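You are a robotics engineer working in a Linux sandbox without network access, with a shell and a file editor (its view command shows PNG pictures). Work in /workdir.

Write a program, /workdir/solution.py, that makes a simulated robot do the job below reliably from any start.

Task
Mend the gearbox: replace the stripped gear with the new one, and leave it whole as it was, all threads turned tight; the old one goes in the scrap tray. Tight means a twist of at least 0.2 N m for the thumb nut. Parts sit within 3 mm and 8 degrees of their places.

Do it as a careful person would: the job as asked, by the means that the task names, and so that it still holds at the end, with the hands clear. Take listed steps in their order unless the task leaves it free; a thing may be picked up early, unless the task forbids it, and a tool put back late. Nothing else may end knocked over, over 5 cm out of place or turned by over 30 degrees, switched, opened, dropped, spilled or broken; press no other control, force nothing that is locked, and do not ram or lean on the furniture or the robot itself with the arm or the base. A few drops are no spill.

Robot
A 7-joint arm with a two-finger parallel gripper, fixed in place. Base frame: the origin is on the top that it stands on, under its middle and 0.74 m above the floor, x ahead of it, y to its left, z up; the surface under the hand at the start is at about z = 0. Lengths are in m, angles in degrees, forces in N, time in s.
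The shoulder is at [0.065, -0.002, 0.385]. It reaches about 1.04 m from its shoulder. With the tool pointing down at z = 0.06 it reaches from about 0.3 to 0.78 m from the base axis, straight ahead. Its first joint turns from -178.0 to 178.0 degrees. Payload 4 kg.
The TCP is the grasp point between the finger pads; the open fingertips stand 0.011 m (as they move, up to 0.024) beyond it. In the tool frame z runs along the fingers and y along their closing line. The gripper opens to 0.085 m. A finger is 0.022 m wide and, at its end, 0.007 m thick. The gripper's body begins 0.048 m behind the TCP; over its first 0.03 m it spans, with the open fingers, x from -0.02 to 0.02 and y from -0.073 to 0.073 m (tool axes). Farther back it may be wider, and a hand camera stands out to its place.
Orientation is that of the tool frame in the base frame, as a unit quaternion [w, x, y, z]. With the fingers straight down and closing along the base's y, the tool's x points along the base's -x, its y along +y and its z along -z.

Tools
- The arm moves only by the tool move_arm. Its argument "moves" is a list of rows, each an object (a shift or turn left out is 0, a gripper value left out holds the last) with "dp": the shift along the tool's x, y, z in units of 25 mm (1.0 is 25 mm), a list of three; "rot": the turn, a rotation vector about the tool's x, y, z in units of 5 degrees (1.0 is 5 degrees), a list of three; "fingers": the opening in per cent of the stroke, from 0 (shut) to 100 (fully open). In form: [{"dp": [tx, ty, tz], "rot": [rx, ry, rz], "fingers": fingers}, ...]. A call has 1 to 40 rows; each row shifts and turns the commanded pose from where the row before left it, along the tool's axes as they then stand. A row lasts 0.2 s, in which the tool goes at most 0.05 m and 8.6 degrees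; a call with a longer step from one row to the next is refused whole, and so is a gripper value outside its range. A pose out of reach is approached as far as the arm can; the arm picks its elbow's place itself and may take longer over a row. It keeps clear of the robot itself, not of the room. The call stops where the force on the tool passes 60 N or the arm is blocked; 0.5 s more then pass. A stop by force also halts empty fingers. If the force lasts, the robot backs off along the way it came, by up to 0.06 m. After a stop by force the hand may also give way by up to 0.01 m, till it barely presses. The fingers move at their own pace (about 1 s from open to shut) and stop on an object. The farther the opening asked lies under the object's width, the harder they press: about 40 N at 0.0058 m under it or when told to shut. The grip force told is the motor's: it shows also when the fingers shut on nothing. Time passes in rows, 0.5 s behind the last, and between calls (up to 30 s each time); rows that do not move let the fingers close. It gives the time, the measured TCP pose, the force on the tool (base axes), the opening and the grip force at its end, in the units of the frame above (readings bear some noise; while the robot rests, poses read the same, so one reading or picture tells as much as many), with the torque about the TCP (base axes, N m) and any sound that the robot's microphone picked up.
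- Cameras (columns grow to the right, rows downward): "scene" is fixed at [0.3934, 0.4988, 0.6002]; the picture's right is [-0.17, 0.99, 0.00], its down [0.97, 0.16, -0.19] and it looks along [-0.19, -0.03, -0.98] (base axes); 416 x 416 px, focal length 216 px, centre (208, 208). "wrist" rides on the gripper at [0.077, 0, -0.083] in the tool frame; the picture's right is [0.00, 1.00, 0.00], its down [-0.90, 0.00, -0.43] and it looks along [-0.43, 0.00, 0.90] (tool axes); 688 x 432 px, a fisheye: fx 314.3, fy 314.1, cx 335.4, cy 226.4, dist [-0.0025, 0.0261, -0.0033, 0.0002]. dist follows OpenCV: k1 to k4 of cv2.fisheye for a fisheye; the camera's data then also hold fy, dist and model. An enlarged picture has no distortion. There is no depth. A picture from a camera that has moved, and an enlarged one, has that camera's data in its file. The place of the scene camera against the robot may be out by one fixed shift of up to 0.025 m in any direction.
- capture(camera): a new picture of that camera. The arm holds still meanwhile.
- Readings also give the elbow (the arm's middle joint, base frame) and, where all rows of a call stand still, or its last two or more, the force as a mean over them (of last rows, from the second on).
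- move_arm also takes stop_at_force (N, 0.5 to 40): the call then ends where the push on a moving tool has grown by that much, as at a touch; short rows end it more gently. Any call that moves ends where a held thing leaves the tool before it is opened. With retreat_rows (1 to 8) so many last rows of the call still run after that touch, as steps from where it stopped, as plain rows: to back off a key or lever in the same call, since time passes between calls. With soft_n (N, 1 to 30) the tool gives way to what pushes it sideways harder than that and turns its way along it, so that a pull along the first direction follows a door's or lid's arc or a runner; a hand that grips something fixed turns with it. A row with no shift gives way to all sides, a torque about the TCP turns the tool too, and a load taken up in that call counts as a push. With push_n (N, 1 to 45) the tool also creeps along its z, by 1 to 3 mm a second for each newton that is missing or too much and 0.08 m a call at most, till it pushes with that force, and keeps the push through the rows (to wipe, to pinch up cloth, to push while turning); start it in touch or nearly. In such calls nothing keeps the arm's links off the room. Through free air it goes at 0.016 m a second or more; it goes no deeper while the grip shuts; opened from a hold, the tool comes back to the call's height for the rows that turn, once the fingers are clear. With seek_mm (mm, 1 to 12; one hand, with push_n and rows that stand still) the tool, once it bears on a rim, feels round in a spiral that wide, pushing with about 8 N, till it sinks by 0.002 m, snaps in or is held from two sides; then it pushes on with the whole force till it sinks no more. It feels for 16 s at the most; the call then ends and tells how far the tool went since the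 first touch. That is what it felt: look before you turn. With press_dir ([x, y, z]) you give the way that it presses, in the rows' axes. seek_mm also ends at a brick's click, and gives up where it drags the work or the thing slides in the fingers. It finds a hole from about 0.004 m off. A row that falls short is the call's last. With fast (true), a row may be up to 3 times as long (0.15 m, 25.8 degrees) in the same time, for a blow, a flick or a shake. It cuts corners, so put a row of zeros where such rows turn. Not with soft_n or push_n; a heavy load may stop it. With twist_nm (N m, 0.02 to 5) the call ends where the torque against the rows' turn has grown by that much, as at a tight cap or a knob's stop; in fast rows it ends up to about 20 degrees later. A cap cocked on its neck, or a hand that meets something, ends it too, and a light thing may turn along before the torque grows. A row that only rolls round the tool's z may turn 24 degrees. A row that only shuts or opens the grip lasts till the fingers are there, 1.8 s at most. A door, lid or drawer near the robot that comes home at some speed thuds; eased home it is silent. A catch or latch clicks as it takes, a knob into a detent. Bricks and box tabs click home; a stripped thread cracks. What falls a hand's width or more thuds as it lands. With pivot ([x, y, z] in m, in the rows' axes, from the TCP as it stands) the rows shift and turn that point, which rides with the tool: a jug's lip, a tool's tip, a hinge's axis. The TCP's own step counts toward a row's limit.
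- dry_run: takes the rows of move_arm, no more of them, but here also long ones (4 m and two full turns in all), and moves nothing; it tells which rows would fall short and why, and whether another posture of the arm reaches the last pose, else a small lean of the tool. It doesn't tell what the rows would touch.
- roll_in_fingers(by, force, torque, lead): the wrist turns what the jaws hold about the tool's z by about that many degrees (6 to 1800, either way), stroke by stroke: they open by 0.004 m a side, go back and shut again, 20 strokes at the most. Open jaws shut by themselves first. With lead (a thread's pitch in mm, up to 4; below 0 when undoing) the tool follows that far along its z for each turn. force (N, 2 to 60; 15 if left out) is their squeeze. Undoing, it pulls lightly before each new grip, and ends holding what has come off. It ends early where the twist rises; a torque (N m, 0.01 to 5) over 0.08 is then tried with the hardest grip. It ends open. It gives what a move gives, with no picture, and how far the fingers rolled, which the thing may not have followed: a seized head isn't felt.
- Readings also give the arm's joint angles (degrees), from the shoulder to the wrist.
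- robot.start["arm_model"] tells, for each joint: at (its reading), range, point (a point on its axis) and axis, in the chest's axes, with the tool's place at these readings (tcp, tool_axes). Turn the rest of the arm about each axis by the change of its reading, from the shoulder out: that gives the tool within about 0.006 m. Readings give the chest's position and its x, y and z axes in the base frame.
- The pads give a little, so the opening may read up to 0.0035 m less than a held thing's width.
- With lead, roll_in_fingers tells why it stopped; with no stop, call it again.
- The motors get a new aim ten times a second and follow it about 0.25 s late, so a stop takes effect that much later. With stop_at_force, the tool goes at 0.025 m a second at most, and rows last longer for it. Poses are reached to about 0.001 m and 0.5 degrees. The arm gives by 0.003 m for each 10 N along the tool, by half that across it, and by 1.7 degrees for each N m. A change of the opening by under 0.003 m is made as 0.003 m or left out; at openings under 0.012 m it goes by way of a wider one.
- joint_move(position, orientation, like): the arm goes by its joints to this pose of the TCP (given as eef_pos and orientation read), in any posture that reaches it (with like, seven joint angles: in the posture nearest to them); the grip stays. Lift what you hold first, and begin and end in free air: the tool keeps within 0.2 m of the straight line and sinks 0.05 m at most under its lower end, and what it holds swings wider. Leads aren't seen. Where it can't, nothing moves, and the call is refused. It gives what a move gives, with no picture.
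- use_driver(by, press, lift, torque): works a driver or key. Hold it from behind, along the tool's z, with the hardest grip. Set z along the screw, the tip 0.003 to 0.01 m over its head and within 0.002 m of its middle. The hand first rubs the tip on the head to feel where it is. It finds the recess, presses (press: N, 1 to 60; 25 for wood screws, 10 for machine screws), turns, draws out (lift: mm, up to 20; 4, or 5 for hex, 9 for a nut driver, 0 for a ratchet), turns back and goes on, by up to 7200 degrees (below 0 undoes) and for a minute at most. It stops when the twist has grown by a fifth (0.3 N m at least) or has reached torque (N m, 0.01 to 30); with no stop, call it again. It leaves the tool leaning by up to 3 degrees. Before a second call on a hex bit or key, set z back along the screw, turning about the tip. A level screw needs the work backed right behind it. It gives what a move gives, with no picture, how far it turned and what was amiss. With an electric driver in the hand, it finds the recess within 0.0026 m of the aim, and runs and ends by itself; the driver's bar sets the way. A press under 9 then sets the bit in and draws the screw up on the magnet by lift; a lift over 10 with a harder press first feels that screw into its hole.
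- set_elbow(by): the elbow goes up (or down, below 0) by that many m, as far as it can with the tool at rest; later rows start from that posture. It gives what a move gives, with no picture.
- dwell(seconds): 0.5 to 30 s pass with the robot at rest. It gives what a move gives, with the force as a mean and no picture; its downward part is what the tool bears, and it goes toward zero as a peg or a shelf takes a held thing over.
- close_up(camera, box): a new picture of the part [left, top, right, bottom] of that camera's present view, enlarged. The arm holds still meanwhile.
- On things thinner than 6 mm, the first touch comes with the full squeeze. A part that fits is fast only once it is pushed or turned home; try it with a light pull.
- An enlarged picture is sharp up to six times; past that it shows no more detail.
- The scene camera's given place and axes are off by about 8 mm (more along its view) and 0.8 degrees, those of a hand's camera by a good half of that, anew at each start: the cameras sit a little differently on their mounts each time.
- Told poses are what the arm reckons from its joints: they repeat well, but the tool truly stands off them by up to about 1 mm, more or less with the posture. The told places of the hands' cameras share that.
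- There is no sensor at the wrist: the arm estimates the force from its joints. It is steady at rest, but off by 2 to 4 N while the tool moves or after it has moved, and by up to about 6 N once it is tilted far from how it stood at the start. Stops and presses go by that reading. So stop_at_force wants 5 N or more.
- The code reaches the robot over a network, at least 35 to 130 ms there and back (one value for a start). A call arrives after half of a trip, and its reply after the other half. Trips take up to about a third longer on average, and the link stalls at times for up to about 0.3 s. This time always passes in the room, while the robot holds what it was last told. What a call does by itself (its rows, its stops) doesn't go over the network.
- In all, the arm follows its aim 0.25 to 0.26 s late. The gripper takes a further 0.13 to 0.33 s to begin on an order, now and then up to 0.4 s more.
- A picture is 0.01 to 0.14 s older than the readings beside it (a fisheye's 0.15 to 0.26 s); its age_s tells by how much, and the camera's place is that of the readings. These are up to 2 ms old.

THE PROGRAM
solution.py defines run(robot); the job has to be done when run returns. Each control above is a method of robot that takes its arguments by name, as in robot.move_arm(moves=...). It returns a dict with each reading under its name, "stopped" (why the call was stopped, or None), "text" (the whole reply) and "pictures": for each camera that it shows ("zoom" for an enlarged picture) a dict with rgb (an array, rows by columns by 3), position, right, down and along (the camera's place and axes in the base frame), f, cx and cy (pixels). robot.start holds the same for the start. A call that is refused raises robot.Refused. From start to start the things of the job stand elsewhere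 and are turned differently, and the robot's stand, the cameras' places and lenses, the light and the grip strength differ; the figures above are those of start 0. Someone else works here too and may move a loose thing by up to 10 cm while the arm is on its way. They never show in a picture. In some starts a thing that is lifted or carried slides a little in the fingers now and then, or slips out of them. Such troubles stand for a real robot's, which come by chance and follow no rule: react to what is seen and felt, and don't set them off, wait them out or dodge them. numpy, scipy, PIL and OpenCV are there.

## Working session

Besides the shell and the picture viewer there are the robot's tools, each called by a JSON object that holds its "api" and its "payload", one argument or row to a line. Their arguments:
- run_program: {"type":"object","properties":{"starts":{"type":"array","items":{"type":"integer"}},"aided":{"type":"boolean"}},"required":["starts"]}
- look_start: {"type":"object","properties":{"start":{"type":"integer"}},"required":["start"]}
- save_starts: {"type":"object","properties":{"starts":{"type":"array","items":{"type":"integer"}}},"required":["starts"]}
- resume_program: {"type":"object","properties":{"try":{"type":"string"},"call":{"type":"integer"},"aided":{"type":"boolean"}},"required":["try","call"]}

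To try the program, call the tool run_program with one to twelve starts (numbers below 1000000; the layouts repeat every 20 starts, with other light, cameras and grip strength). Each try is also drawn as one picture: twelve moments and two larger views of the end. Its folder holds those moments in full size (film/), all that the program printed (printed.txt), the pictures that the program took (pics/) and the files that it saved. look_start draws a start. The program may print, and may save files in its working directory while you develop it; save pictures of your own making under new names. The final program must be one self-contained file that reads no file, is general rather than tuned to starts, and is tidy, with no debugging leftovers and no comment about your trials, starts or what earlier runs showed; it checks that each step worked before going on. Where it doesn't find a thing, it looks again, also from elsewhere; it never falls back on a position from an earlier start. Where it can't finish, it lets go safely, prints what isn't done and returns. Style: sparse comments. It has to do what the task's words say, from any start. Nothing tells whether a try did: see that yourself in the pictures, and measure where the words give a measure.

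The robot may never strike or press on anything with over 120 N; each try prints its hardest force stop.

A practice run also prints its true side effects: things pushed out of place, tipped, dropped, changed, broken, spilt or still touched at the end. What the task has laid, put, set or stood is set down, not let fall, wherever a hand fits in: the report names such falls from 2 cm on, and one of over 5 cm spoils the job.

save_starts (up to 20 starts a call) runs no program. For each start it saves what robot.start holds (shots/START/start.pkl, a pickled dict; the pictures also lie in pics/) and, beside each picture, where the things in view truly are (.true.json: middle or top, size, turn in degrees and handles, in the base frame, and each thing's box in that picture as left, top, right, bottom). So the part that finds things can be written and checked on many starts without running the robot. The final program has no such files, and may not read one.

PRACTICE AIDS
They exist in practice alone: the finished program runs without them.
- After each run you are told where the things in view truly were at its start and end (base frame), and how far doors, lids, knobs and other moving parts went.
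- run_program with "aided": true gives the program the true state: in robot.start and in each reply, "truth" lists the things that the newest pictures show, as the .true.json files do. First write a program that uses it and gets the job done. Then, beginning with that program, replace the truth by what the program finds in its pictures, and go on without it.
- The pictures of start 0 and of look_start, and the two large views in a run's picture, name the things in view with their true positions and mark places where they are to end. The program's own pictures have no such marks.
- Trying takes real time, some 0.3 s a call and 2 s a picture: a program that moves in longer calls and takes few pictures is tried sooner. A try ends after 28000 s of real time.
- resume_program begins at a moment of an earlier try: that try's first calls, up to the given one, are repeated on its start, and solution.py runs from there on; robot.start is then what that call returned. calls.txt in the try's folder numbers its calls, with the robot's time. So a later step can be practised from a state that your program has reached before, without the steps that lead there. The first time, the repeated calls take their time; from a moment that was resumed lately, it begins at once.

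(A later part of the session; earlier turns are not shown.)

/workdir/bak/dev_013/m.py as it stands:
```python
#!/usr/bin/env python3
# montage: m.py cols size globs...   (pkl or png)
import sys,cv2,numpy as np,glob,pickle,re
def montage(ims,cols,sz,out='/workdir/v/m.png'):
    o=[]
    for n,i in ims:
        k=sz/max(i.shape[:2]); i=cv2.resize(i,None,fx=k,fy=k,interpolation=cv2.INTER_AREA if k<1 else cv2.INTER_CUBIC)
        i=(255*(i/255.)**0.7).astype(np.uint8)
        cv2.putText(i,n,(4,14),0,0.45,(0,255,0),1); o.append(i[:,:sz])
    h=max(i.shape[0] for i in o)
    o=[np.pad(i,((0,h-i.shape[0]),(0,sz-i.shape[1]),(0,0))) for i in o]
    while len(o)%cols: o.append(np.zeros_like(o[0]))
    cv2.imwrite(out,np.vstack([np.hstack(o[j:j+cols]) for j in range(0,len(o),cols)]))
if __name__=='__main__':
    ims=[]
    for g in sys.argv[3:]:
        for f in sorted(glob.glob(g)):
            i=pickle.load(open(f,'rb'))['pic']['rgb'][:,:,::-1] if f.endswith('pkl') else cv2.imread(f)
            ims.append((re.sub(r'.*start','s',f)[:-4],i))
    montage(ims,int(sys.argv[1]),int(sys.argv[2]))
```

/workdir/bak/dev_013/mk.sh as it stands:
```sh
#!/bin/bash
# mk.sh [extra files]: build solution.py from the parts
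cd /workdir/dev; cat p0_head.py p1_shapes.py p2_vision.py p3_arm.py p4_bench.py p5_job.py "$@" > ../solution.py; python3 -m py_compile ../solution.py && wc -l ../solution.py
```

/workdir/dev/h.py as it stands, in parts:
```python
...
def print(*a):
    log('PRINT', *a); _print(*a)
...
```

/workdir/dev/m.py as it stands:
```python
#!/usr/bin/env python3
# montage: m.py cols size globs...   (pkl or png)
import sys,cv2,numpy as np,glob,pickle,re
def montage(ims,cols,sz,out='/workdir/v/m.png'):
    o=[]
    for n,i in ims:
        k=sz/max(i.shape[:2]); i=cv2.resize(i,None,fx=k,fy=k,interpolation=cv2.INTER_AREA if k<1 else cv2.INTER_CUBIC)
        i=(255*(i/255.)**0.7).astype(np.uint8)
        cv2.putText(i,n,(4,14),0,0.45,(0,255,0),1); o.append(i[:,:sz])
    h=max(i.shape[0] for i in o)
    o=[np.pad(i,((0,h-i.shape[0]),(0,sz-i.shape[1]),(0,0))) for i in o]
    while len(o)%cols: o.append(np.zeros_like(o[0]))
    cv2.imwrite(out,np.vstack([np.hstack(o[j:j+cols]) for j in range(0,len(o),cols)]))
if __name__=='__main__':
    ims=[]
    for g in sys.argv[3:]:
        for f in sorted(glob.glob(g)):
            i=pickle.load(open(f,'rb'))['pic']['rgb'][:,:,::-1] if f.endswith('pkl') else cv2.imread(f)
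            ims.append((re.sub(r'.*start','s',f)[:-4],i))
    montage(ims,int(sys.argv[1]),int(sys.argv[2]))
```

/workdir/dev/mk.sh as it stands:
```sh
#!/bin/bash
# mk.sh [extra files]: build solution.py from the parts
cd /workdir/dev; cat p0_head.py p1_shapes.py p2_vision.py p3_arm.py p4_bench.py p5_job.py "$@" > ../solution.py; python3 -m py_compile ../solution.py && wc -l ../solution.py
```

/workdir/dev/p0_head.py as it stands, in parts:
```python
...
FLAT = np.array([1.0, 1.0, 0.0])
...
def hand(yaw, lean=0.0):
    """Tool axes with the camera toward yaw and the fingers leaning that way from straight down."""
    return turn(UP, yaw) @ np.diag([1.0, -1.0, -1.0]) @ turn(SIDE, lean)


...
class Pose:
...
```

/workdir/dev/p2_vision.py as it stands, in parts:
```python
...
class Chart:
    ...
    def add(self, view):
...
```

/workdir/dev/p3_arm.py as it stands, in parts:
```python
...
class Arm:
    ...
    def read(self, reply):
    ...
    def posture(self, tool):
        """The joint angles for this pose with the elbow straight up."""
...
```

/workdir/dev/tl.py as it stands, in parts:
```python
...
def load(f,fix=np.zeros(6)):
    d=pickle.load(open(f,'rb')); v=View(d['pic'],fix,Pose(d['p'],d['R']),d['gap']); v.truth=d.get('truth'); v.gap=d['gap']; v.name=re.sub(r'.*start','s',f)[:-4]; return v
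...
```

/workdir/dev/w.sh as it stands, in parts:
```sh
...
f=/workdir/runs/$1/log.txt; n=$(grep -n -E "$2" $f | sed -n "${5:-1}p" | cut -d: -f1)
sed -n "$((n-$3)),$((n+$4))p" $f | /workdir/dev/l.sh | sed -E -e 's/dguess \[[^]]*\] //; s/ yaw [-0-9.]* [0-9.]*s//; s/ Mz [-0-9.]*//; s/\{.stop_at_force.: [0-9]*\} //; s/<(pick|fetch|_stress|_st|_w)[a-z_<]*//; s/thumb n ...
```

{"api": "run_program", "payload": {
  "starts": [512,513,514,515,516,517,518,519,520,521,522,523]
}}

```text
start 512: the program ran to its end; ended at 877 s after 375 calls; force stops 0; side effects: none; picture: runs/031_start512/film.png
truly, at the start (base frame, m): new gear middle [0.049, -0.804, 0.025], turned -124.0 degrees; black gear middle [0.026, -0.5, 0.064], turned -90.0 degrees; blue gear middle [0.026, -0.54, 0.061], turned -87.0 degrees; encoder disc middle [0.026, -0.54, 0.077], turned -90.0 degrees; bearing bridge middle [0.026, -0.5, 0.093], turned -90.0 degrees; thumb nut middle [0.026, -0.414, 0.097], turned -90.0 degrees; thumb nut middle [0.026, -0.586, 0.097], turned -90.0 degrees; stripped gear middle [0.026, -0.46, 0.059], turned -90.0 degrees; scrap top [0.076, -0.23, 0.004], turned -90.0 degrees; leaflet middle [0.278, -0.394, 0.133], turned -81.0 degrees; scrap tray middle [0.076, -0.23, 0.014], turned -90.0 degrees
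truly, at the end (base frame, m): new gear middle [0.026, -0.46, 0.059], turned -44.0 degrees; black gear middle [0.026, -0.5, 0.064], turned -89.0 degrees; blue gear middle [0.026, -0.54, 0.061], turned -86.0 degrees; encoder disc middle [0.026, -0.54, 0.077], turned -90.0 degrees; bearing bridge middle [0.026, -0.5, 0.092], turned -90.0 degrees; thumb nut middle [0.026, -0.414, 0.097], turned -95.0 degrees; thumb nut middle [0.026, -0.586, 0.097], turned -100.0 degrees; stripped gear middle [0.076, -0.231, 0.029], turned -90.0 degrees; scrap top [0.076, -0.23, 0.004], turned -90.0 degrees; leaflet middle [0.278, -0.394, 0.133], turned -81.0 degrees
stripped gear: the arm didn't get there: it fell short
The gearbox is mended.

start 513: the program ran to its end; ended at 770 s after 343 calls; force stops 0; side effects: none; picture: runs/031_start513/film.png
truly, at the start (base frame, m): new gear middle [0.31, 0.394, 0.025], turned -154.0 degrees; black gear middle [0.372, 0.264, 0.064], turned -135.0 degrees; blue gear middle [0.344, 0.236, 0.061], turned -132.0 degrees; encoder disc middle [0.344, 0.236, 0.077], turned -135.0 degrees; bearing bridge middle [0.372, 0.264, 0.093], turned -135.0 degrees; thumb nut middle [0.433, 0.325, 0.097], turned -135.0 degrees; thumb nut middle [0.311, 0.204, 0.097], turned -135.0 degrees; stripped gear middle [0.4, 0.293, 0.059], turned -135.0 degrees; scrap top [0.598, 0.42, 0.004], turned -135.0 degrees; leaflet middle [0.561, 0.078, 0.133], turned -128.0 degrees; scrap tray middle [0.598, 0.42, 0.014], turned -135.0 degrees
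truly, at the end (base frame, m): new gear middle [0.4, 0.293, 0.059], turned -154.0 degrees; black gear middle [0.372, 0.265, 0.064], turned -134.0 degrees; blue gear middle [0.344, 0.236, 0.061], turned -133.0 degrees; encoder disc middle [0.344, 0.236, 0.077], turned -135.0 degrees; bearing bridge middle [0.372, 0.265, 0.092], turned -135.0 degrees; thumb nut middle [0.433, 0.325, 0.097], turned -144.0 degrees; thumb nut middle [0.311, 0.204, 0.097], turned -139.0 degrees; stripped gear middle [0.598, 0.42, 0.029], turned -134.0 degrees; scrap top [0.598, 0.42, 0.004], turned -135.0 degrees; leaflet middle [0.561, 0.078, 0.133], turned -128.0 degrees; scrap tray middle [0.598, 0.42, 0.014], turned -135.0 degrees
The gearbox is mended.

start 514: the program ran to its end; ended at 838 s after 355 calls; force stops 0; side effects: none; picture: runs/031_start514/film.png
truly, at the start (base frame, m): new gear middle [0.213, -0.488, 0.025], turned 171.0 degrees; black gear middle [0.126, -0.5, 0.064], turned -90.0 degrees; blue gear middle [0.126, -0.54, 0.061], turned -87.0 degrees; encoder disc middle [0.126, -0.54, 0.077], turned -90.0 degrees; bearing bridge middle [0.126, -0.5, 0.093], turned -90.0 degrees; thumb nut middle [0.126, -0.414, 0.097], turned -90.0 degrees; thumb nut middle [0.126, -0.586, 0.097], turned -90.0 degrees; stripped gear middle [0.126, -0.46, 0.059], turned -90.0 degrees; scrap top [0.176, -0.23, 0.004], turned -90.0 degrees; leaflet middle [0.416, -0.429, 0.133], turned -88.0 degrees; scrap tray middle [0.176, -0.23, 0.014], turned -90.0 degrees
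truly, at the end (base frame, m): new gear middle [0.126, -0.46, 0.059], turned 160.0 degrees; black gear middle [0.126, -0.5, 0.064], turned -90.0 degrees; blue gear middle [0.126, -0.54, 0.061], turned -87.0 degrees; encoder disc middle [0.126, -0.54, 0.077], turned -90.0 degrees; bearing bridge middle [0.126, -0.5, 0.092], turned -90.0 degrees; thumb nut middle [0.126, -0.414, 0.097], turned -98.0 degrees; thumb nut middle [0.126, -0.586, 0.097], turned -99.0 degrees; stripped gear middle [0.175, -0.229, 0.029], turned -90.0 degrees; scrap top [0.176, -0.23, 0.004], turned -90.0 degrees; leaflet middle [0.416, -0.429, 0.133], turned -88.0 degrees
The gearbox is mended.

start 515: the program ran to its end; ended at 803 s after 364 calls; force stops 0; side effects: none; picture: runs/031_start515/film.png
truly, at the start (base frame, m): new gear middle [0.228, 0.179, 0.025], turned 130.0 degrees; black gear middle [0.301, 0.335, 0.064], turned -135.0 degrees; blue gear middle [0.273, 0.307, 0.061], turned -132.0 degrees; encoder disc middle [0.273, 0.307, 0.077], turned -135.0 degrees; bearing bridge middle [0.301, 0.335, 0.093], turned -135.0 degrees; thumb nut middle [0.362, 0.396, 0.097], turned -135.0 degrees; thumb nut middle [0.24, 0.274, 0.097], turned -135.0 degrees; stripped gear middle [0.33, 0.363, 0.059], turned -135.0 degrees; scrap top [0.528, 0.491, 0.004], turned -135.0 degrees; leaflet middle [0.506, 0.223, 0.133], turned -134.0 degrees
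truly, at the end (base frame, m): new gear middle [0.33, 0.363, 0.059], turned 128.0 degrees; black gear middle [0.301, 0.335, 0.064], turned -135.0 degrees; blue gear middle [0.273, 0.307, 0.061], turned -131.0 degrees; encoder disc middle [0.273, 0.307, 0.077], turned -136.0 degrees; bearing bridge middle [0.301, 0.335, 0.092], turned -135.0 degrees; thumb nut middle [0.362, 0.396, 0.097], turned -141.0 degrees; thumb nut middle [0.24, 0.274, 0.097], turned -122.0 degrees; stripped gear middle [0.528, 0.49, 0.029], turned -135.0 degrees; scrap top [0.528, 0.491, 0.004], turned -135.0 degrees; leaflet middle [0.506, 0.223, 0.133], turned -134.0 degrees
The gearbox is mended.

start 516: the program ran to its end; ended at 843 s after 358 calls; force stops 0; side effects: none; picture: runs/031_start516/film.png
truly, at the start (base frame, m): new gear middle [0.039, -0.545, 0.025], turned -143.0 degrees; black gear middle [0.126, -0.5, 0.064], turned -90.0 degrees; blue gear middle [0.126, -0.54, 0.061], turned -87.0 degrees; encoder disc middle [0.126, -0.54, 0.077], turned -90.0 degrees; bearing bridge middle [0.126, -0.5, 0.093], turned -90.0 degrees; thumb nut middle [0.126, -0.414, 0.097], turned -90.0 degrees; thumb nut middle [0.126, -0.586, 0.097], turned -90.0 degrees; stripped gear middle [0.126, -0.46, 0.059], turned -90.0 degrees; scrap top [0.176, -0.23, 0.004], turned -90.0 degrees; leaflet middle [0.416, -0.385, 0.133], turned -101.0 degrees; scrap tray middle [0.176, -0.23, 0.014], turned -90.0 degrees
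truly, at the end (base frame, m): new gear middle [0.126, -0.46, 0.059], turned -143.0 degrees; black gear middle [0.126, -0.5, 0.064], turned -89.0 degrees; blue gear middle [0.126, -0.54, 0.061], turned -87.0 degrees; encoder disc middle [0.126, -0.54, 0.077], turned -86.0 degrees; bearing bridge middle [0.126, -0.5, 0.092], turned -90.0 degrees; thumb nut middle [0.126, -0.414, 0.097], turned -97.0 degrees; thumb nut middle [0.126, -0.586, 0.097], turned -94.0 degrees; stripped gear middle [0.177, -0.23, 0.029], turned -90.0 degrees; scrap top [0.176, -0.23, 0.004], turned -90.0 degrees; leaflet middle [0.416, -0.385, 0.133], turned -101.0 degrees
The gearbox is mended.

start 517: the program ran to its end; ended at 869 s after 382 calls; force stops 0; side effects: none; picture: runs/031_start517/film.png
truly, at the start (base frame, m): new gear middle [0.114, -0.75, 0.025], turned 17.0 degrees; black gear middle [0.126, -0.5, 0.064], turned -90.0 degrees; blue gear middle [0.126, -0.54, 0.061], turned -87.0 degrees; encoder disc middle [0.126, -0.54, 0.077], turned -90.0 degrees; bearing bridge middle [0.126, -0.5, 0.093], turned -90.0 degrees; thumb nut middle [0.126, -0.414, 0.097], turned -90.0 degrees; thumb nut middle [0.126, -0.586, 0.097], turned -90.0 degrees; stripped gear middle [0.126, -0.46, 0.059], turned -90.0 degrees; scrap top [0.176, -0.23, 0.004], turned -90.0 degrees
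truly, at the end (base frame, m): new gear middle [0.126, -0.46, 0.059], turned 117.0 degrees; black gear middle [0.126, -0.5, 0.064], turned -91.0 degrees; blue gear middle [0.126, -0.54, 0.061], turned -87.0 degrees; encoder disc middle [0.126, -0.54, 0.077], turned -90.0 degrees; bearing bridge middle [0.127, -0.5, 0.092], turned -90.0 degrees; thumb nut middle [0.126, -0.414, 0.097], turned -100.0 degrees; thumb nut middle [0.126, -0.586, 0.097], turned -100.0 degrees; stripped gear middle [0.176, -0.229, 0.029], turned -90.0 degrees; scrap top [0.176, -0.23, 0.004], turned -90.0 degrees; leaflet middle [0.391, -0.522, 0.133], turned -90.0 degrees
The gearbox is mended.

start 518: the program ran to its end; ended at 841 s after 369 calls; force stops 0; side effects: none; picture: runs/031_start518/film.png
truly, at the start (base frame, m): new gear middle [0.345, -0.183, 0.025], turned 28.0 degrees; black gear middle [0.45, -0.076, 0.064], turned -180.0 degrees; blue gear middle [0.41, -0.076, 0.061], turned -177.0 degrees; encoder disc middle [0.41, -0.076, 0.077], turned 180.0 degrees; bearing bridge middle [0.45, -0.076, 0.093], turned 180.0 degrees; thumb nut middle [0.536, -0.076, 0.097], turned 180.0 degrees; thumb nut middle [0.364, -0.076, 0.097], turned 180.0 degrees; stripped gear middle [0.49, -0.076, 0.059], turned 180.0 degrees; scrap top [0.72, -0.126, 0.004], turned 180.0 degrees; leaflet middle [0.363, -0.394, 0.133], turned -178.0 degrees; notebook middle [0.02, -0.401, 0.007], turned -94.0 degrees
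truly, at the end (base frame, m): new gear middle [0.49, -0.076, 0.059], turned 27.0 degrees; black gear middle [0.45, -0.076, 0.064], turned 179.0 degrees; blue gear middle [0.41, -0.076, 0.061], turned -176.0 degrees; encoder disc middle [0.41, -0.076, 0.077], turned -170.0 degrees; bearing bridge middle [0.45, -0.076, 0.092], turned -180.0 degrees; thumb nut middle [0.536, -0.076, 0.097], turned 174.0 degrees; thumb nut middle [0.364, -0.076, 0.097], turned 172.0 degrees; stripped gear middle [0.72, -0.127, 0.029], turned 180.0 degrees; scrap top [0.72, -0.126, 0.004], turned -180.0 degrees; leaflet middle [0.363, -0.394, 0.133], turned -178.0 degrees; scrap tray middle [0.72, -0.126, 0.014], turned -180.0 degrees
encoder disc: the fingers missed the encoder disc
The gearbox is mended.

start 519: the program ran to its end; ended at 852 s after 388 calls; force stops 0; side effects: none; picture: runs/031_start519/film.png
truly, at the start (base frame, m): new gear middle [0.06, -0.797, 0.025], turned 46.0 degrees; black gear middle [0.126, -0.5, 0.064], turned -90.0 degrees; blue gear middle [0.126, -0.54, 0.061], turned -87.0 degrees; encoder disc middle [0.126, -0.54, 0.077], turned -90.0 degrees; bearing bridge middle [0.126, -0.5, 0.093], turned -90.0 degrees; thumb nut middle [0.126, -0.414, 0.097], turned -90.0 degrees; thumb nut middle [0.126, -0.586, 0.097], turned -90.0 degrees; stripped gear middle [0.126, -0.46, 0.059], turned -90.0 degrees; scrap top [0.176, -0.23, 0.004], turned -90.0 degrees; leaflet middle [0.422, -0.481, 0.133], turned -95.0 degrees; scrap tray middle [0.176, -0.23, 0.014], turned -90.0 degrees
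truly, at the end (base frame, m): new gear middle [0.126, -0.46, 0.059], turned 76.0 degrees; black gear middle [0.126, -0.5, 0.064], turned -90.0 degrees; blue gear middle [0.126, -0.54, 0.061], turned -87.0 degrees; encoder disc middle [0.126, -0.54, 0.077], turned -90.0 degrees; bearing bridge middle [0.126, -0.5, 0.092], turned -90.0 degrees; thumb nut middle [0.126, -0.414, 0.097], turned -93.0 degrees; thumb nut middle [0.126, -0.586, 0.097], turned -98.0 degrees; stripped gear middle [0.176, -0.23, 0.029], turned -90.0 degrees; scrap top [0.176, -0.23, 0.004], turned -90.0 degrees; leaflet middle [0.422, -0.481, 0.133], turned -95.0 degrees
The gearbox is mended.

start 520: the program ran to its end; ended at 788 s after 350 calls; force stops 0; side effects: none; picture: runs/031_start520/film.png
truly, at the start (base frame, m): new gear middle [0.114, 0.255, 0.025], turned 3.0 degrees; black gear middle [0.301, 0.335, 0.064], turned -135.0 degrees; blue gear middle [0.273, 0.307, 0.061], turned -132.0 degrees; encoder disc middle [0.273, 0.307, 0.077], turned -135.0 degrees; bearing bridge middle [0.301, 0.335, 0.093], turned -135.0 degrees; thumb nut middle [0.362, 0.396, 0.097], turned -135.0 degrees; thumb nut middle [0.24, 0.274, 0.097], turned -135.0 degrees; stripped gear middle [0.33, 0.363, 0.059], turned -135.0 degrees; scrap top [0.528, 0.491, 0.004], turned -135.0 degrees; leaflet middle [0.552, 0.123, 0.133], turned -137.0 degrees; scrap tray middle [0.528, 0.491, 0.014], turned -135.0 degrees
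truly, at the end (base frame, m): new gear middle [0.33, 0.364, 0.059], turned 3.0 degrees; black gear middle [0.301, 0.335, 0.064], turned -135.0 degrees; blue gear middle [0.273, 0.307, 0.061], turned -132.0 degrees; encoder disc middle [0.273, 0.307, 0.077], turned -135.0 degrees; bearing bridge middle [0.301, 0.336, 0.092], turned -135.0 degrees; thumb nut middle [0.362, 0.396, 0.097], turned -149.0 degrees; thumb nut middle [0.24, 0.274, 0.097], turned -143.0 degrees; stripped gear middle [0.528, 0.49, 0.029], turned -135.0 degrees; scrap top [0.528, 0.491, 0.004], turned -135.0 degrees; leaflet middle [0.552, 0.123, 0.133], turned -137.0 degrees
The gearbox is mended.

start 521: the simulator could not run this start; take another

start 522: the program ran to its end; ended at 837 s after 363 calls; force stops 0; side effects: none; picture: runs/031_start522/film.png
truly, at the start (base frame, m): new gear middle [0.404, 0.149, 0.025], turned 106.0 degrees; black gear middle [0.372, 0.264, 0.064], turned -135.0 degrees; blue gear middle [0.344, 0.236, 0.061], turned -132.0 degrees; encoder disc middle [0.344, 0.236, 0.077], turned -135.0 degrees; bearing bridge middle [0.372, 0.264, 0.093], turned -135.0 degrees; thumb nut middle [0.433, 0.325, 0.097], turned -135.0 degrees; thumb nut middle [0.311, 0.204, 0.097], turned -135.0 degrees; stripped gear middle [0.4, 0.293, 0.059], turned -135.0 degrees; scrap top [0.598, 0.42, 0.004], turned -135.0 degrees; leaflet middle [0.537, 0.046, 0.133], turned -136.0 degrees
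truly, at the end (base frame, m): new gear middle [0.401, 0.293, 0.059], turned 106.0 degrees; black gear middle [0.372, 0.264, 0.064], turned -136.0 degrees; blue gear middle [0.344, 0.236, 0.061], turned -132.0 degrees; encoder disc middle [0.344, 0.236, 0.077], turned -135.0 degrees; bearing bridge middle [0.373, 0.264, 0.092], turned -135.0 degrees; thumb nut middle [0.433, 0.325, 0.097], turned -146.0 degrees; thumb nut middle [0.311, 0.204, 0.097], turned -147.0 degrees; stripped gear middle [0.599, 0.42, 0.029], turned -135.0 degrees; scrap top [0.598, 0.42, 0.004], turned -135.0 degrees; leaflet middle [0.537, 0.046, 0.133], turned -136.0 degrees; scrap tray middle [0.598, 0.42, 0.014], turned -135.0 degrees
The gearbox is mended.

start 523: the program ran to its end; ended at 859 s after 375 calls; force stops 0; side effects: none; picture: runs/031_start523/film.png
truly, at the start (base frame, m): new gear middle [0.292, -0.745, 0.025], turned -80.0 degrees; black gear middle [0.126, -0.5, 0.064], turned -90.0 degrees; blue gear middle [0.126, -0.54, 0.061], turned -87.0 degrees; encoder disc middle [0.126, -0.54, 0.077], turned -90.0 degrees; bearing bridge middle [0.126, -0.5, 0.093], turned -90.0 degrees; thumb nut middle [0.126, -0.414, 0.097], turned -90.0 degrees; thumb nut middle [0.126, -0.586, 0.097], turned -90.0 degrees; stripped gear middle [0.126, -0.46, 0.059], turned -90.0 degrees; scrap top [0.176, -0.23, 0.004], turned -90.0 degrees
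truly, at the end (base frame, m): new gear middle [0.126, -0.46, 0.059], turned -22.0 degrees; black gear middle [0.126, -0.5, 0.064], turned -93.0 degrees; blue gear middle [0.126, -0.54, 0.061], turned -87.0 degrees; encoder disc middle [0.126, -0.54, 0.077], turned -90.0 degrees; bearing bridge middle [0.126, -0.5, 0.092], turned -90.0 degrees; thumb nut middle [0.126, -0.414, 0.097], turned -91.0 degrees; thumb nut middle [0.126, -0.586, 0.097], turned -95.0 degrees; stripped gear middle [0.176, -0.229, 0.029], turned -90.0 degrees; scrap top [0.176, -0.23, 0.004], turned -90.0 degrees; leaflet middle [0.403, -0.416, 0.133], turned -82.0 degrees
The gearbox is mended.
```

```bash
cd /workdir; ls runs/031_start512 runs/031_start521 2>&1 | head -20; head -5 runs/031_start512/calls.txt | cut -c1-250; grep -n -i -E "short|reach" runs/031_start512/calls.txt | cut -c1-260 | head; grep -h "roll_in" runs/031_start512/calls.txt | cut -c1-300
```

```text
ls: cannot access 'runs/031_start521': No such file or directory
runs/031_start512:
calls.txt
film
film.png
pics
printed.txt
solution.py
1 3.8 s move_arm
2 4.0 s capture
3 5.3 s close_up
4 8.7 s move_arm
5 8.8 s capture
321 697.2 s roll_in_fingers
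327 729.8 s roll_in_fingers
364 865.9 s roll_in_fingers
```

View /workdir/runs/031_start518/film.png

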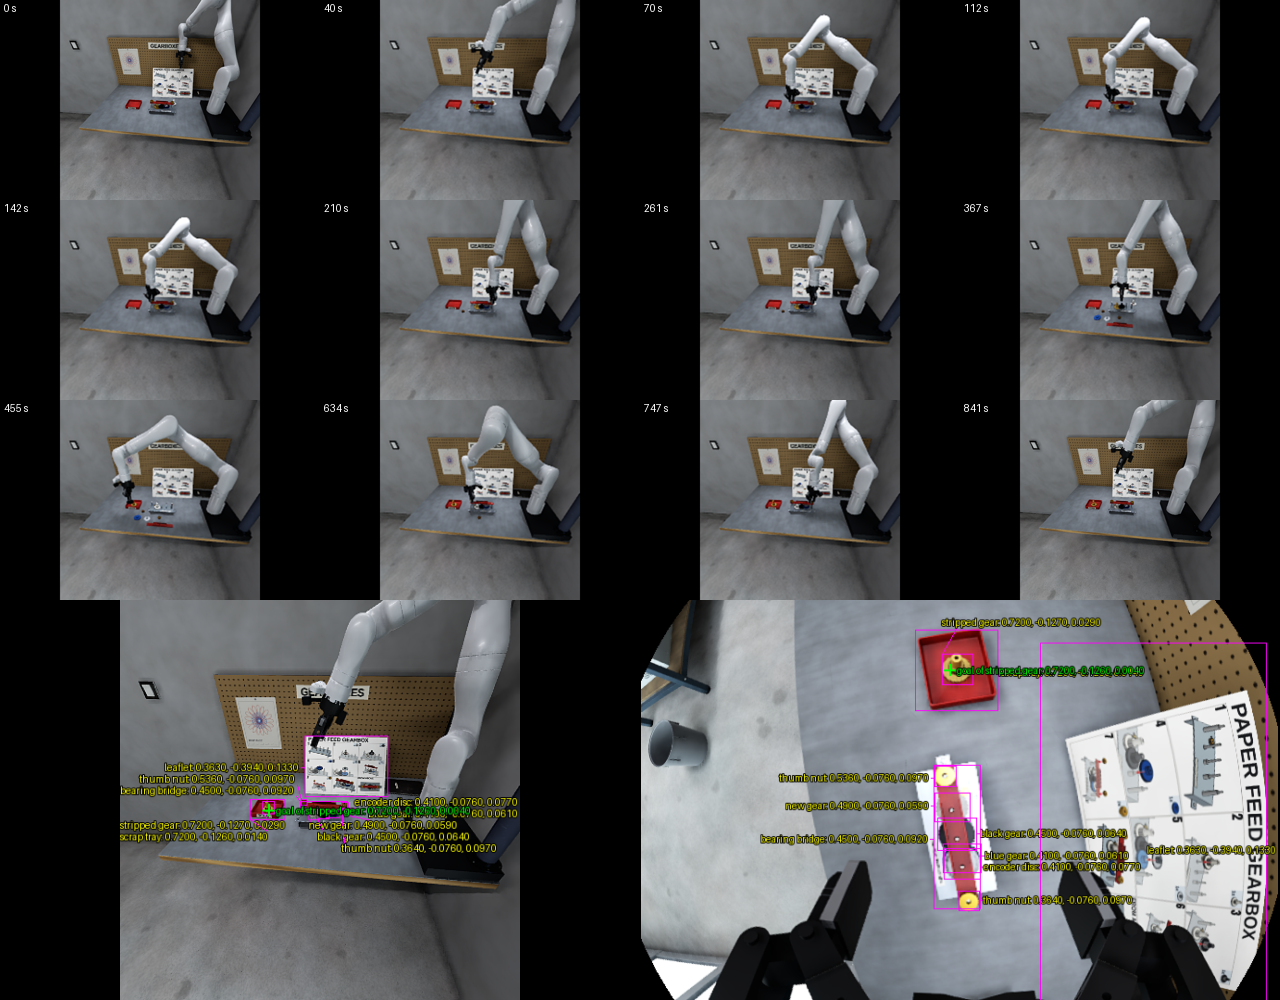

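```bash
cd /workdir && cp solution.py bak/solution_031.py && dev/mk.sh h.py && ls runs/031_start518/pics | sed -n 10,60p | tr '\n' ' '
```

```text
1620 ../solution.py
008_wrist.png 009_zoom.json 009_zoom.png 011_zoom.json 011_zoom.png 014_zoom.json 014_zoom.png 017_zoom.json 017_zoom.png 019_zoom.json 019_zoom.png 024_wrist.json 024_wrist.png 025_zoom.json 025_zoom.png 029_wrist.json 029_wrist.png 030_zoom.json 030_zoom.png 093_zoom.json 093_zoom.png 155_zoom.json 155_zoom.png 170_zoom.json 170_zoom.png 183_zoom.json 183_zoom.png 197_zoom.json 197_zoom.png 211_zoom.json 211_zoom.png 224_zoom.json 224_zoom.png 225_zoom.json 225_zoom.png 234_zoom.json 234_zoom.png 242_zoom.json 242_zoom.png 247_zoom.json 247_zoom.png 251_zoom.json 251_zoom.png 259_zoom.json 259_zoom.png 266_zoom.json 266_zoom.png 271_zoom.json 271_zoom.png 278_zoom.json 278_zoom.png 
```

{"api": "run_program", "payload": {
  "starts": [512,518],
  "aided": true
}}

```text
start 512: the program ran to its end; ended at 474 s after 214 calls; force stops 0; side effects: none; picture: runs/032_start512/film.png
truly, at the start (base frame, m): new gear middle [0.049, -0.804, 0.025], turned -124.0 degrees; black gear middle [0.026, -0.5, 0.064], turned -90.0 degrees; blue gear middle [0.026, -0.54, 0.061], turned -87.0 degrees; encoder disc middle [0.026, -0.54, 0.077], turned -90.0 degrees; bearing bridge middle [0.026, -0.5, 0.093], turned -90.0 degrees; thumb nut middle [0.026, -0.414, 0.097], turned -90.0 degrees; thumb nut middle [0.026, -0.586, 0.097], turned -90.0 degrees; stripped gear middle [0.026, -0.46, 0.059], turned -90.0 degrees; scrap top [0.076, -0.23, 0.004], turned -90.0 degrees; leaflet middle [0.278, -0.394, 0.133], turned -81.0 degrees; scrap tray middle [0.076, -0.23, 0.014], turned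 -90.0 degrees
truly, at the end (base frame, m): new gear middle [0.049, -0.804, 0.025], turned -124.0 degrees; black gear middle [-0.133, -0.35, 0.021], turned -90.0 degrees; blue gear middle [-0.085, -0.501, 0.009], turned -87.0 degrees; encoder disc middle [-0.084, -0.58, 0.007], turned -89.0 degrees; bearing bridge middle [-0.154, -0.5, 0.008], turned -90.0 degrees; thumb nut middle [-0.074, -0.379, 0.009], turned -71.0 degrees; thumb nut middle [-0.014, -0.66, 0.009], turned -72.0 degrees; stripped gear middle [-0.063, -0.32, 0.025], turned -90.0 degrees; scrap top [0.076, -0.23, 0.004], turned -90.0 degrees; scrap tray middle [0.076, -0.23, 0.014], turned -90.0 degrees; leaflet middle [0.278, -0.394, 0.133], turned -81.0 degrees
stripped gear: the arm didn't get there: it fell short
stripped gear: the arm didn't get there: it fell short
stripped gear: the arm didn't get there: it fell short
stripped gear: the arm didn't get there: it fell short
Stopped: the stripped gear can't be managed.
Not done: scrapping the stripped gear; fitting the new gear; fitting the black gear; fitting the blue gear; fitting the encoder disc; fitting the bridge; fitting the thumb nut; fitting the thumb nut; checking the scrap tray.

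start 518: the program ran to its end; ended at 791 s after 347 calls; force stops 0; side effects: none; picture: runs/032_start518/film.png
truly, at the start (base frame, m): new gear middle [0.345, -0.183, 0.025], turned 28.0 degrees; black gear middle [0.45, -0.076, 0.064], turned -180.0 degrees; blue gear middle [0.41, -0.076, 0.061], turned -177.0 degrees; encoder disc middle [0.41, -0.076, 0.077], turned 180.0 degrees; bearing bridge middle [0.45, -0.076, 0.093], turned 180.0 degrees; thumb nut middle [0.536, -0.076, 0.097], turned 180.0 degrees; thumb nut middle [0.364, -0.076, 0.097], turned 180.0 degrees; stripped gear middle [0.49, -0.076, 0.059], turned 180.0 degrees; scrap top [0.72, -0.126, 0.004], turned 180.0 degrees; leaflet middle [0.363, -0.394, 0.133], turned -178.0 degrees; notebook middle [0.02, -0.401, 0.007], turned -94.0 degrees
truly, at the end (base frame, m): new gear middle [0.49, -0.076, 0.059], turned 28.0 degrees; black gear middle [0.45, -0.076, 0.064], turned -180.0 degrees; blue gear middle [0.41, -0.076, 0.061], turned -177.0 degrees; encoder disc middle [0.41, -0.076, 0.077], turned -180.0 degrees; bearing bridge middle [0.45, -0.076, 0.092], turned 180.0 degrees; thumb nut middle [0.536, -0.076, 0.097], turned 169.0 degrees; thumb nut middle [0.364, -0.076, 0.097], turned 170.0 degrees; stripped gear middle [0.72, -0.127, 0.029], turned -176.0 degrees; scrap top [0.72, -0.126, 0.004], turned 180.0 degrees; leaflet middle [0.363, -0.394, 0.133], turned -178.0 degrees; scrap tray middle [0.72, -0.126, 0.014], turned 180.0 degrees
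The gearbox is mended.
```

```bash
cd /workdir && f=runs/032_start512/log.txt; n=$(grep -n "didn't get there" $f | head -1 | cut -d: -f1); sed -n "$((n-14)),$((n+22))p" $f | sed -E 's/<_run_code.*modu//; s/ Mz [-0-9.]*//; s/dguess \[[^]]*\] //' | cut -c1-260
```

```text
171 379  travel<park<_wle_as_main  p [-133.3 -349.    96.8] F [0.2, 0.1, 1.3] gap 15.9 q [-121   42   -3  116    6   21   22]  
172 382  descend<park<_wle_as_mai {'stop_at_force': 6} p [-133.4 -349.2   51.8] F [0.0, -1.3, 1.5] gap 15.9 q [-120   48   -2  116    7   15   22] stopped in row 14: the force on the tool changed by as much as was ask 
173 384  grip<let_go<park<_wle_as  p [-133.4 -349.2   51.7] F [-0.1, -1.5, 1.4] gap 31.6 q [-120   48   -2  116    7   15   22]  
174 385  rise<let_go<park<_wle_as  p [-133.5 -350.    96.5] F [0.2, -0.5, -2.3] gap 31.6 q [-121   42   -3  116    6   21   22]  
175 386  rise<travel<pick<fetch<_w<_run_code<_run_mod  p [-132.7 -349.6  144.3] F [-0.4, 0.4, -1.3] gap 31.9 q [-122   35   -4  115    5   29   23]  
176 388  travel<pick<fetch<_wle_a  p [  27.5 -459.8  143.8] F [1.2, -0.2, -0.2] gap 40.0 q [-95  40  -1 102   1  37   2]  
177 389  travel<pick<fetch<_wle_a  p [  26.2 -458.9  138.3] F [1.1, -0.5, -0.7] gap 39.7 q [-95  41  -1 102   1  36   2]  
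178 392  pick<fetch<_wle_as_main {'stop_at_force': 12} p [  26.3 -459.1   93.1] F [1.4, -0.4, 0.5] gap 39.7 q [-95  46  -2 103   2  30   1]  
179 393  grip<close_on<pick<fetch<_w<_run_code<_run_m  p [  26.4 -459.1   93.2] F [0.7, 0.1, 0.7] gap 15.9 q [-95  46  -1 104   2  29   1]  
180 397  pull<lift<pick<fetch<_wl {'stop_at_force': 22} p [  26.4 -459.5  178.2] F [0.1, 0.7, -2.0] gap 15.9 q [-95  36  -2 101   2  41   2]  
181 400  travel<hover<scrap<_wle_  p [  77.7 -229.8  191.7] F [0.9, -1.3, 0.3] gap 15.9 q [-88  15  -3 142   2  22  -6]  
  SEE 18 inspect stripped gear share 0.44 off0 [  77.8 -230.3  132. ] tilt 0 ERR [-0.2  0.8  1. ] tilt 0 yaw -90.0 0.4s
  SEE 19 confirm scrap tray share 0.54 off0 [  75.8 -229.3   -0.4] tilt 1 ERR [-0.   0.4  0.3] tilt None yaw -90.0 0.4s
184 407  travel<scrap<_wle_as_mai  p [  75.8 -230.4  114.9] F [0.4, -0.2, 0.5] gap 15.9 q [-133   75  -85  145   85   75 -101]  ['out of reach, approached as far as the arm can: row 4 (row 4: joint 4 at its end (1 is at the shoulder); short by 0.011 m and 0.0 
PRINT stripped gear: the arm didn't get there: it fell short
185 410  pull<lift<fetch<_wle_as_ {'stop_at_force': 22} p [  75.8 -230.6  178.6] F [0.8, 0.3, -0.3] gap 15.9 q [-137   66  -97  141   69   76  -93]  
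186 411  travel<hover<scrap<_wle_  p [  76.  -229.1  192.6] F [1.5, -0.4, -1.0] gap 15.9 q [-138   65 -100  141   66   76  -92]  
187 414 set_elbow raise_elbow<hover<scrap<_w<_run_code<_run_mo {'by': 0.3} p [  76.1 -229.3  191.9] F [0.6, -0.6, -0.5] gap 15.9 q [-120   20  -42  141   32   26  -39]  ['out of reach, approached as far as the arm can: row 1']
  SEE 20 inspect stripped gear share 0.45 off1 [  76.  -229.7  131.9] tilt 0 ERR [ 0.1  0.5 -0.1] tilt 1 yaw -90.0 0.4s
  SEE 21 confirm scrap tray share 0.59 off0 [  75.8 -229.1   -0.6] tilt 1 ERR [-0.1  0.7  0.2] tilt None yaw -90.0 0.6s
190 420  travel<scrap<_wle_as_mai  p [  76.2 -230.5  104.6] F [0.3, -0.1, -0.2] gap 15.9 q [-132   79  -86  145   87   79 -102]  
191 421  descend<scrap<_wle_as_ma {'stop_at_force': 6} p [  76.  -230.7  100.5] F [-0.1, 0.6, 0.2] gap 15.9 q [-132   81  -85  145   88   80 -102]  ['out of reach, approached as far as the arm can: row 2 (row 2: joint 4 at its end (1 is at the shoulder); short
PRINT stripped gear: the arm didn't get there: it fell short
192 425  pull<lift<fetch<_wle_as_ {'stop_at_force': 22} p [  76.  -231.   178.3] F [0.3, -0.8, -1.6] gap 15.9 q [-136   70  -99  141   69   80  -95]  
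193 426  travel<hover<scrap<_wle_  p [  75.4 -229.2  192.3] F [-0.4, 0.1, -1.9] gap 15.9 q [-137   68 -102  140   66   80  -94]  
194 430 set_elbow raise_elbow<hover<scrap<_w<_run_code<_run_mo {'by': 0.3} p [  75.3 -229.3  192.4] F [0.1, -1.2, 0.2] gap 15.9 q [-119   19  -40  141   29   26  -37]  ['out of reach, approached as far as the arm can: row 1']
  SEE 22 inspect stripped gear share 0.44 off1 [  75.4 -229.3  132.7] tilt 0 ERR [0.5 0.8 0.7] tilt 0 yaw -90.0 0.4s
  SEE 23 confirm scrap tray share 0.55 off0 [  76.  -229.    -0.3] tilt 1 ERR [0.1 0.8 0.4] tilt None yaw -90.0 0.4s
197 435  travel<scrap<_wle_as_mai  p [  76.  -230.4  114.9] F [-0.9, -0.9, 0.6] gap 15.9 q [-132   75  -85  145   85   76 -101]  ['out of reach, approached as far as the arm can: row 4 (row 4: joint 4 at its end (1 is at the shoulder); short by 0.012 m and 0.0
PRINT stripped gear: the arm didn't get there: it fell short
198 438  pull<lift<fetch<_wle_as_ {'stop_at_force': 22} p [  75.8 -230.9  177.7] F [1.4, 0.1, -1.5] gap 15.9 q [-137   67  -97  141   70   76  -94]  
199 440  travel<hover<scrap<_wle_  p [  76.1 -229.   192.2] F [0.4, -1.1, -0.6] gap 15.9 q [-138   65  -99  140   66   76  -92]  
200 444 set_elbow raise_elbow<hover<scrap<_w<_run_code<_run_mo {'by': 0.3} p [  76.  -229.1  192.3] F [-0.5, -0.5, -0.3] gap 15.9 q [-102   16  -19  142   14   23  -19]  ['out of reach, approached as far as the arm can: row 1']
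  SEE 24 inspect stripped gear share 0.43 off1 [  76.2 -229.   132.2] tilt 0 ERR [0.2 0.1 0.2] tilt 0 yaw -90.0 0.6s
  SEE 25 confirm scrap tray share 0.59 off0 [  75.9 -229.4   -0.5] tilt 1 ERR [0.1 0.4 0.3] tilt None yaw -90.0 0.4s
203 450  travel<scrap<_wle_as_mai  p [  75.5 -231.3  103.5] F [1.0, 0.6, 0.8] gap 15.9 q [-133   79  -85  144   87   79 -101]  
204 451  descend<scrap<_wle_as_ma {'stop_at_force': 6} p [  75.6 -231.3  100.4] F [-0.3, 0.0, 0.6] gap 15.9 q [-132   81  -86  145   87   80 -101]  ['out of reach, approached as far as the arm can: row 2 (row 2: joint 4 at its end (1 is at the shoulder); short
```

```bash
cd /workdir && for f in runs/0[12]*_start{12,32,52,112}/log.txt runs/028_start203/log.txt runs/028_start207/log.txt; do [ -f $f ] && grep -q "descend<scrap" $f && { echo $f; grep -E "^[0-9 ]+(travel|descend)<scrap" $f | sed -E 's/<_run_code.*modu//; s/ Mz [-0-9.]*//; s/ F \[[^]]*\]//' | cut -c1-200| tail -2; }; done; python3 - <<'EOF'
import glob,json,pickle,numpy as np
exec(open('/workdir/dev/tl.py').read())
class R_: start=pickle.load(open('/workdir/shots/0/start.pkl','rb'))
a=Arm(R_); print(a.shoulder,a.upper,a.fore,a.last, R_.start['arm_model']['range'])
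for r in (200,215,230,245,258,280):
    print(r,[ (lean,a.posture(Pose(a.shoulder*FLAT+[r,0,z],hand(0,lean))).round()[[1,3,5]].tolist()) for z in (63,) for lean in (0,-5,-10,-15)], [a.posture(Pose(a.shoulder*FLAT+[r,0,z],hand(0))).round()[3] for z in (43,103,140,190)])
EOF
```

```text
runs/013_start12/log.txt
192 415  travel<scraple_as_main  p [  75.6 -230.4  102.3] gap 15.9 q [-132   80  -85  145   87   79 -101]  
193 418  descend<scraple_as_main {'stop_at_force': 6} p [  75.7 -231.4   63.2] gap 15.9 q [-132   94  -86  144   95   91 -102] stopped in row 12: the force on the tool changed by as much as was ask 
runs/016_start32/log.txt
199 434  travel<scrap<_wle_as_mai  p [  75.5 -231.9  102. ] gap 16.0 q [-132   80  -85  144   87   79 -101]  
200 437  descend<scrap<_wle_as_ma {'stop_at_force': 6} p [  75.5 -232.1   62.7] gap 16.0 q [-132   94  -86  145   95   91 -102] stopped in row 12: the force on the tool changed by as much as was ask 
runs/023_start112/log.txt
runs/028_start203/log.txt
233 477  travel<scrap<_wle_as_mai  p [ 176.3 -229.   102.6] gap 15.9 q [-61  35   1 142 -26   2   0]  
234 480  descend<scrap<_wle_as_ma {'stop_at_force': 6} p [ 176.6 -229.7   63.3] gap 15.9 q [-66  44  -4 142 -26  -7   0] stopped in row 12: the force on the tool changed by as much as was ask 
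runs/028_start207/log.txt
181 406  travel<scrap<_wle_as_mai  p [ 226.7 -494.6  101.8] gap 15.9 q [-74  50  -4  90   5  39 -22]  
182 409  descend<scrap<_wle_as_ma {'stop_at_force': 6} p [ 226.2 -494.5   62.5] gap 15.9 q [-74  54  -4  90   5  35 -22] stopped in row 12: the force on the tool changed by as much as was ask 
[ 59.9   0.  384.9] 420.82617551668534 314.42372684007165 309.5004200320252 [[-175.0, 175.0], [-126.0, 126.0], [-175.0, 175.0], [2.0, 145.0], [-175.0, 175.0], [-117.0, 117.0], [-175.0, 175.0]]
200 [(0, [48.0, 153.0, 21.0]), (-5, [46.0, 148.0, 9.0]), (-10, [46.0, 143.0, 1.0]), (-15, [46.0, 138.0, 11.0])] [np.float64(153.0), np.float64(153.0), np.float64(151.0), np.float64(147.0)]
215 [(0, [47.0, 150.0, 17.0]), (-5, [45.0, 145.0, 6.0]), (-10, [45.0, 140.0, 4.0]), (-15, [46.0, 135.0, 13.0])] [np.float64(150.0), np.float64(150.0), np.float64(148.0), np.float64(145.0)]
230 [(0, [46.0, 147.0, 13.0]), (-5, [45.0, 142.0, 2.0]), (-10, [45.0, 138.0, 7.0]), (-15, [46.0, 133.0, 16.0])] [np.float64(147.0), np.float64(147.0), np.float64(146.0), np.float64(142.0)]
245 [(0, [45.0, 145.0, 10.0]), (-5, [45.0, 140.0, 1.0]), (-10, [45.0, 135.0, 10.0]), (-15, [46.0, 130.0, 19.0])] [np.float64(144.0), np.float64(144.0), np.float64(143.0), np.float64(140.0)]
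258 [(0, [45.0, 142.0, 7.0]), (-5, [44.0, 137.0, 3.0]), (-10, [45.0, 132.0, 12.0]), (-15, [46.0, 128.0, 21.0])] [np.float64(142.0), np.float64(142.0), np.float64(141.0), np.float64(138.0)]
280 [(0, [44.0, 138.0, 2.0]), (-5, [44.0, 133.0, 7.0]), (-10, [45.0, 128.0, 16.0]), (-15, [47.0, 123.0, 25.0])] [np.float64(138.0), np.float64(138.0), np.float64(137.0), np.float64(134.0)]
```

```bash
cd /workdir && cat > dev/t39.py <<'EOF'
import glob,re,collections,sys
C=collections.defaultdict(set); J=collections.defaultdict(set)
for f in sorted(sum((glob.glob(f'/workdir/runs/{p}*/log.txt') for p in sys.argv[1:]),[])):
    s=int(f.split('start')[-1].split('/')[0]); 
    for l in open(f):
        m=re.match(r'\d+ \d+ +(?:set_elbow |roll_in_fingers )?(\S+).* p \[([^\]]*)\].* q \[([^\]]*)\](.*)',l)
        if not m: continue
        fn='<'.join(x for x in m[1].split('<')[:3] if not x.startswith('_'))[:28]; q=[float(x) for x in m[3].split()]
        if 'out of reach' in m[4] and 'raise_elbow' not in fn: C[fn].add(s)
        if q[3]>=141 or q[3]<15: J[fn+' j4'].add((s%20,int(q[3])))
        if abs(q[2])>75 or q[1]>85: J[fn+' j3'].add((s%20))
        if abs(q[6])>168 or abs(q[5])>112 or abs(q[0])>165: J[fn+' j167'].add((s%20))
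print('out of reach'); [print(' ',k,sorted(v)) for k,v in C.items()]
print('near limits'); [print(' ',k,sorted(v)) for k,v in J.items()]
EOF
python3 dev/t39.py 013 014 015 016 022 023 028 032 | cut -c1-200
```

```text
out of reach
  hover<park<fetch [16]
  travel<pick<fetch [3]
  wind_up<screw_on [3]
  travel<hover<park [3]
  withdraw [3]
  travel [0, 3]
  rise<travel [0, 3]
   [3]
  rise<withdraw [2]
  travel<scrap [512]
  descend<scrap [512]
near limits
  travel<pick<fetch j4 [(0, 141), (3, 145), (5, 6), (16, 141), (16, 142)]
  pick<fetch j4 [(0, 141), (16, 142)]
  grip<close_on<pick j4 [(0, 141), (0, 142), (16, 141)]
  travel<hover<scrap j4 [(12, 141), (12, 142), (12, 143)]
  hover<scrap j4 [(12, 144)]
  travel<scrap j4 [(3, 142), (4, 142), (5, 142), (8, 142), (9, 142), (12, 144), (12, 145), (14, 142), (16, 142)]
  travel<scrap j3 [12]
  descend<scrap j4 [(3, 142), (4, 142), (5, 142), (8, 142), (9, 142), (12, 144), (12, 145), (14, 142), (16, 142)]
  descend<scrap j3 [12]
  grip<let_go<scrap j4 [(3, 142), (4, 142), (5, 142), (8, 142), (9, 142), (12, 144), (12, 145), (14, 142), (16, 142)]
  grip<let_go<scrap j3 [12]
  rise<let_go<scrap j4 [(3, 142), (4, 142), (5, 142), (8, 142), (9, 142), (12, 144), (14, 142), (16, 142)]
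  rise<let_go<scrap j3 [12]
  rise<travel<pick j4 [(3, 141), (5, 141), (8, 141), (12, 143), (14, 141), (16, 141)]
  rise<travel<pick j3 [12]
  travel<pick<fetch j3 [2, 3, 5, 12, 16]
  raise_elbow<pick<fetch j3 [12]
  pick<fetch j3 [2, 4, 5, 12, 16, 19]
  grip<close_on<pick j3 [2, 4, 5, 12, 16, 19]
  rise<lift<pick j3 [12]
  travel<hover<park j3 [1, 3, 5, 7, 12, 13]
  rise<first_views<search j3 [15]
  travel<pick<fetch j167 [3, 16]
  rise<lift<pick j4 [(16, 144)]
  travel<hover<park j167 [3, 16]
  hover<park<fetch j4 [(16, 144), (16, 145)]
  hover<park<fetch j3 [16]
  grip j4 [(16, 144)]
  grip j3 [5, 9, 11, 13, 16, 17, 19]
  rise<travel<overlook j4 [(2, 9), (16, 141)]
  rise<travel<overlook j3 [3, 16, 19]
  travel<overlook<search j3 [3, 16]
  raise_elbow<overlook<search j167 [3]
  wind_up<screw_on j3 [3]
  wind_up<screw_on j167 [3]
  screw_on<mount j3 [3]
  rise<travel<overlook j167 [3]
  withdraw j3 [3]
  withdraw j167 [3]
   j3 [0, 3]
  travel j167 [0, 3]
  rise<travel j167 [0, 3]
  travel j3 [0, 3]
  travel j4 [(0, 14)]
  rise<travel j3 [0, 12]
  untwist<travel j3 [0]
   j4 [(3, 1)]
   j167 [3]
  travel<park j3 [5, 9, 11, 13, 15, 17, 19]
  grip<park j3 [5, 9, 11, 15, 17, 19]
  travel<hover j3 [2, 4, 5, 9, 10, 11, 12, 13, 14, 15, 17, 19]
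  descend<park<fetch j3 [1, 3, 4, 5, 11, 13, 14, 15, 19]
  grip<let_go<park j3 [1, 3, 4, 5, 11, 13, 14, 15, 19]
  rise<park j3 [5, 9, 11, 17, 19]
  raise_elbow<hover j3 [4, 19]
  travel<park<fetch j3 [1, 4, 5, 19]
  rise<let_go<park j3 [1, 4, 19]
  park j3 [9, 17]
  grip<close_on j3 [9, 17]
  pull<pick<fetch j3 [2, 5]
  rise<travel<hover j167 [2]
  rise<withdraw j4 [(2, 2)]
  travel<hover j4 [(12, 141)]
  raise_elbow<hover<park j3 [1, 13]
  descend<park j3 [10, 11, 12, 13]
  grip<let_go j3 [10, 11, 12, 13]
  grip<let_go j4 [(12, 145)]
  rise<let_go j4 [(12, 145)]
  rise<let_go j3 [12, 13]
  rise<travel j4 [(12, 143)]
  travel<pick j3 [12]
  travel<hover j167 [12]
  dwell j3 [13]
  pull<lift<fetch j4 [(12, 141)]
  pull<lift<fetch j3 [12]
  travel<hover<scrap j3 [12]
  raise_elbow<hover<scrap j4 [(12, 141), (12, 142)]
  pull<lift<withdraw j4 [(12, 141)]
  pull<lift<withdraw j3 [12]
```

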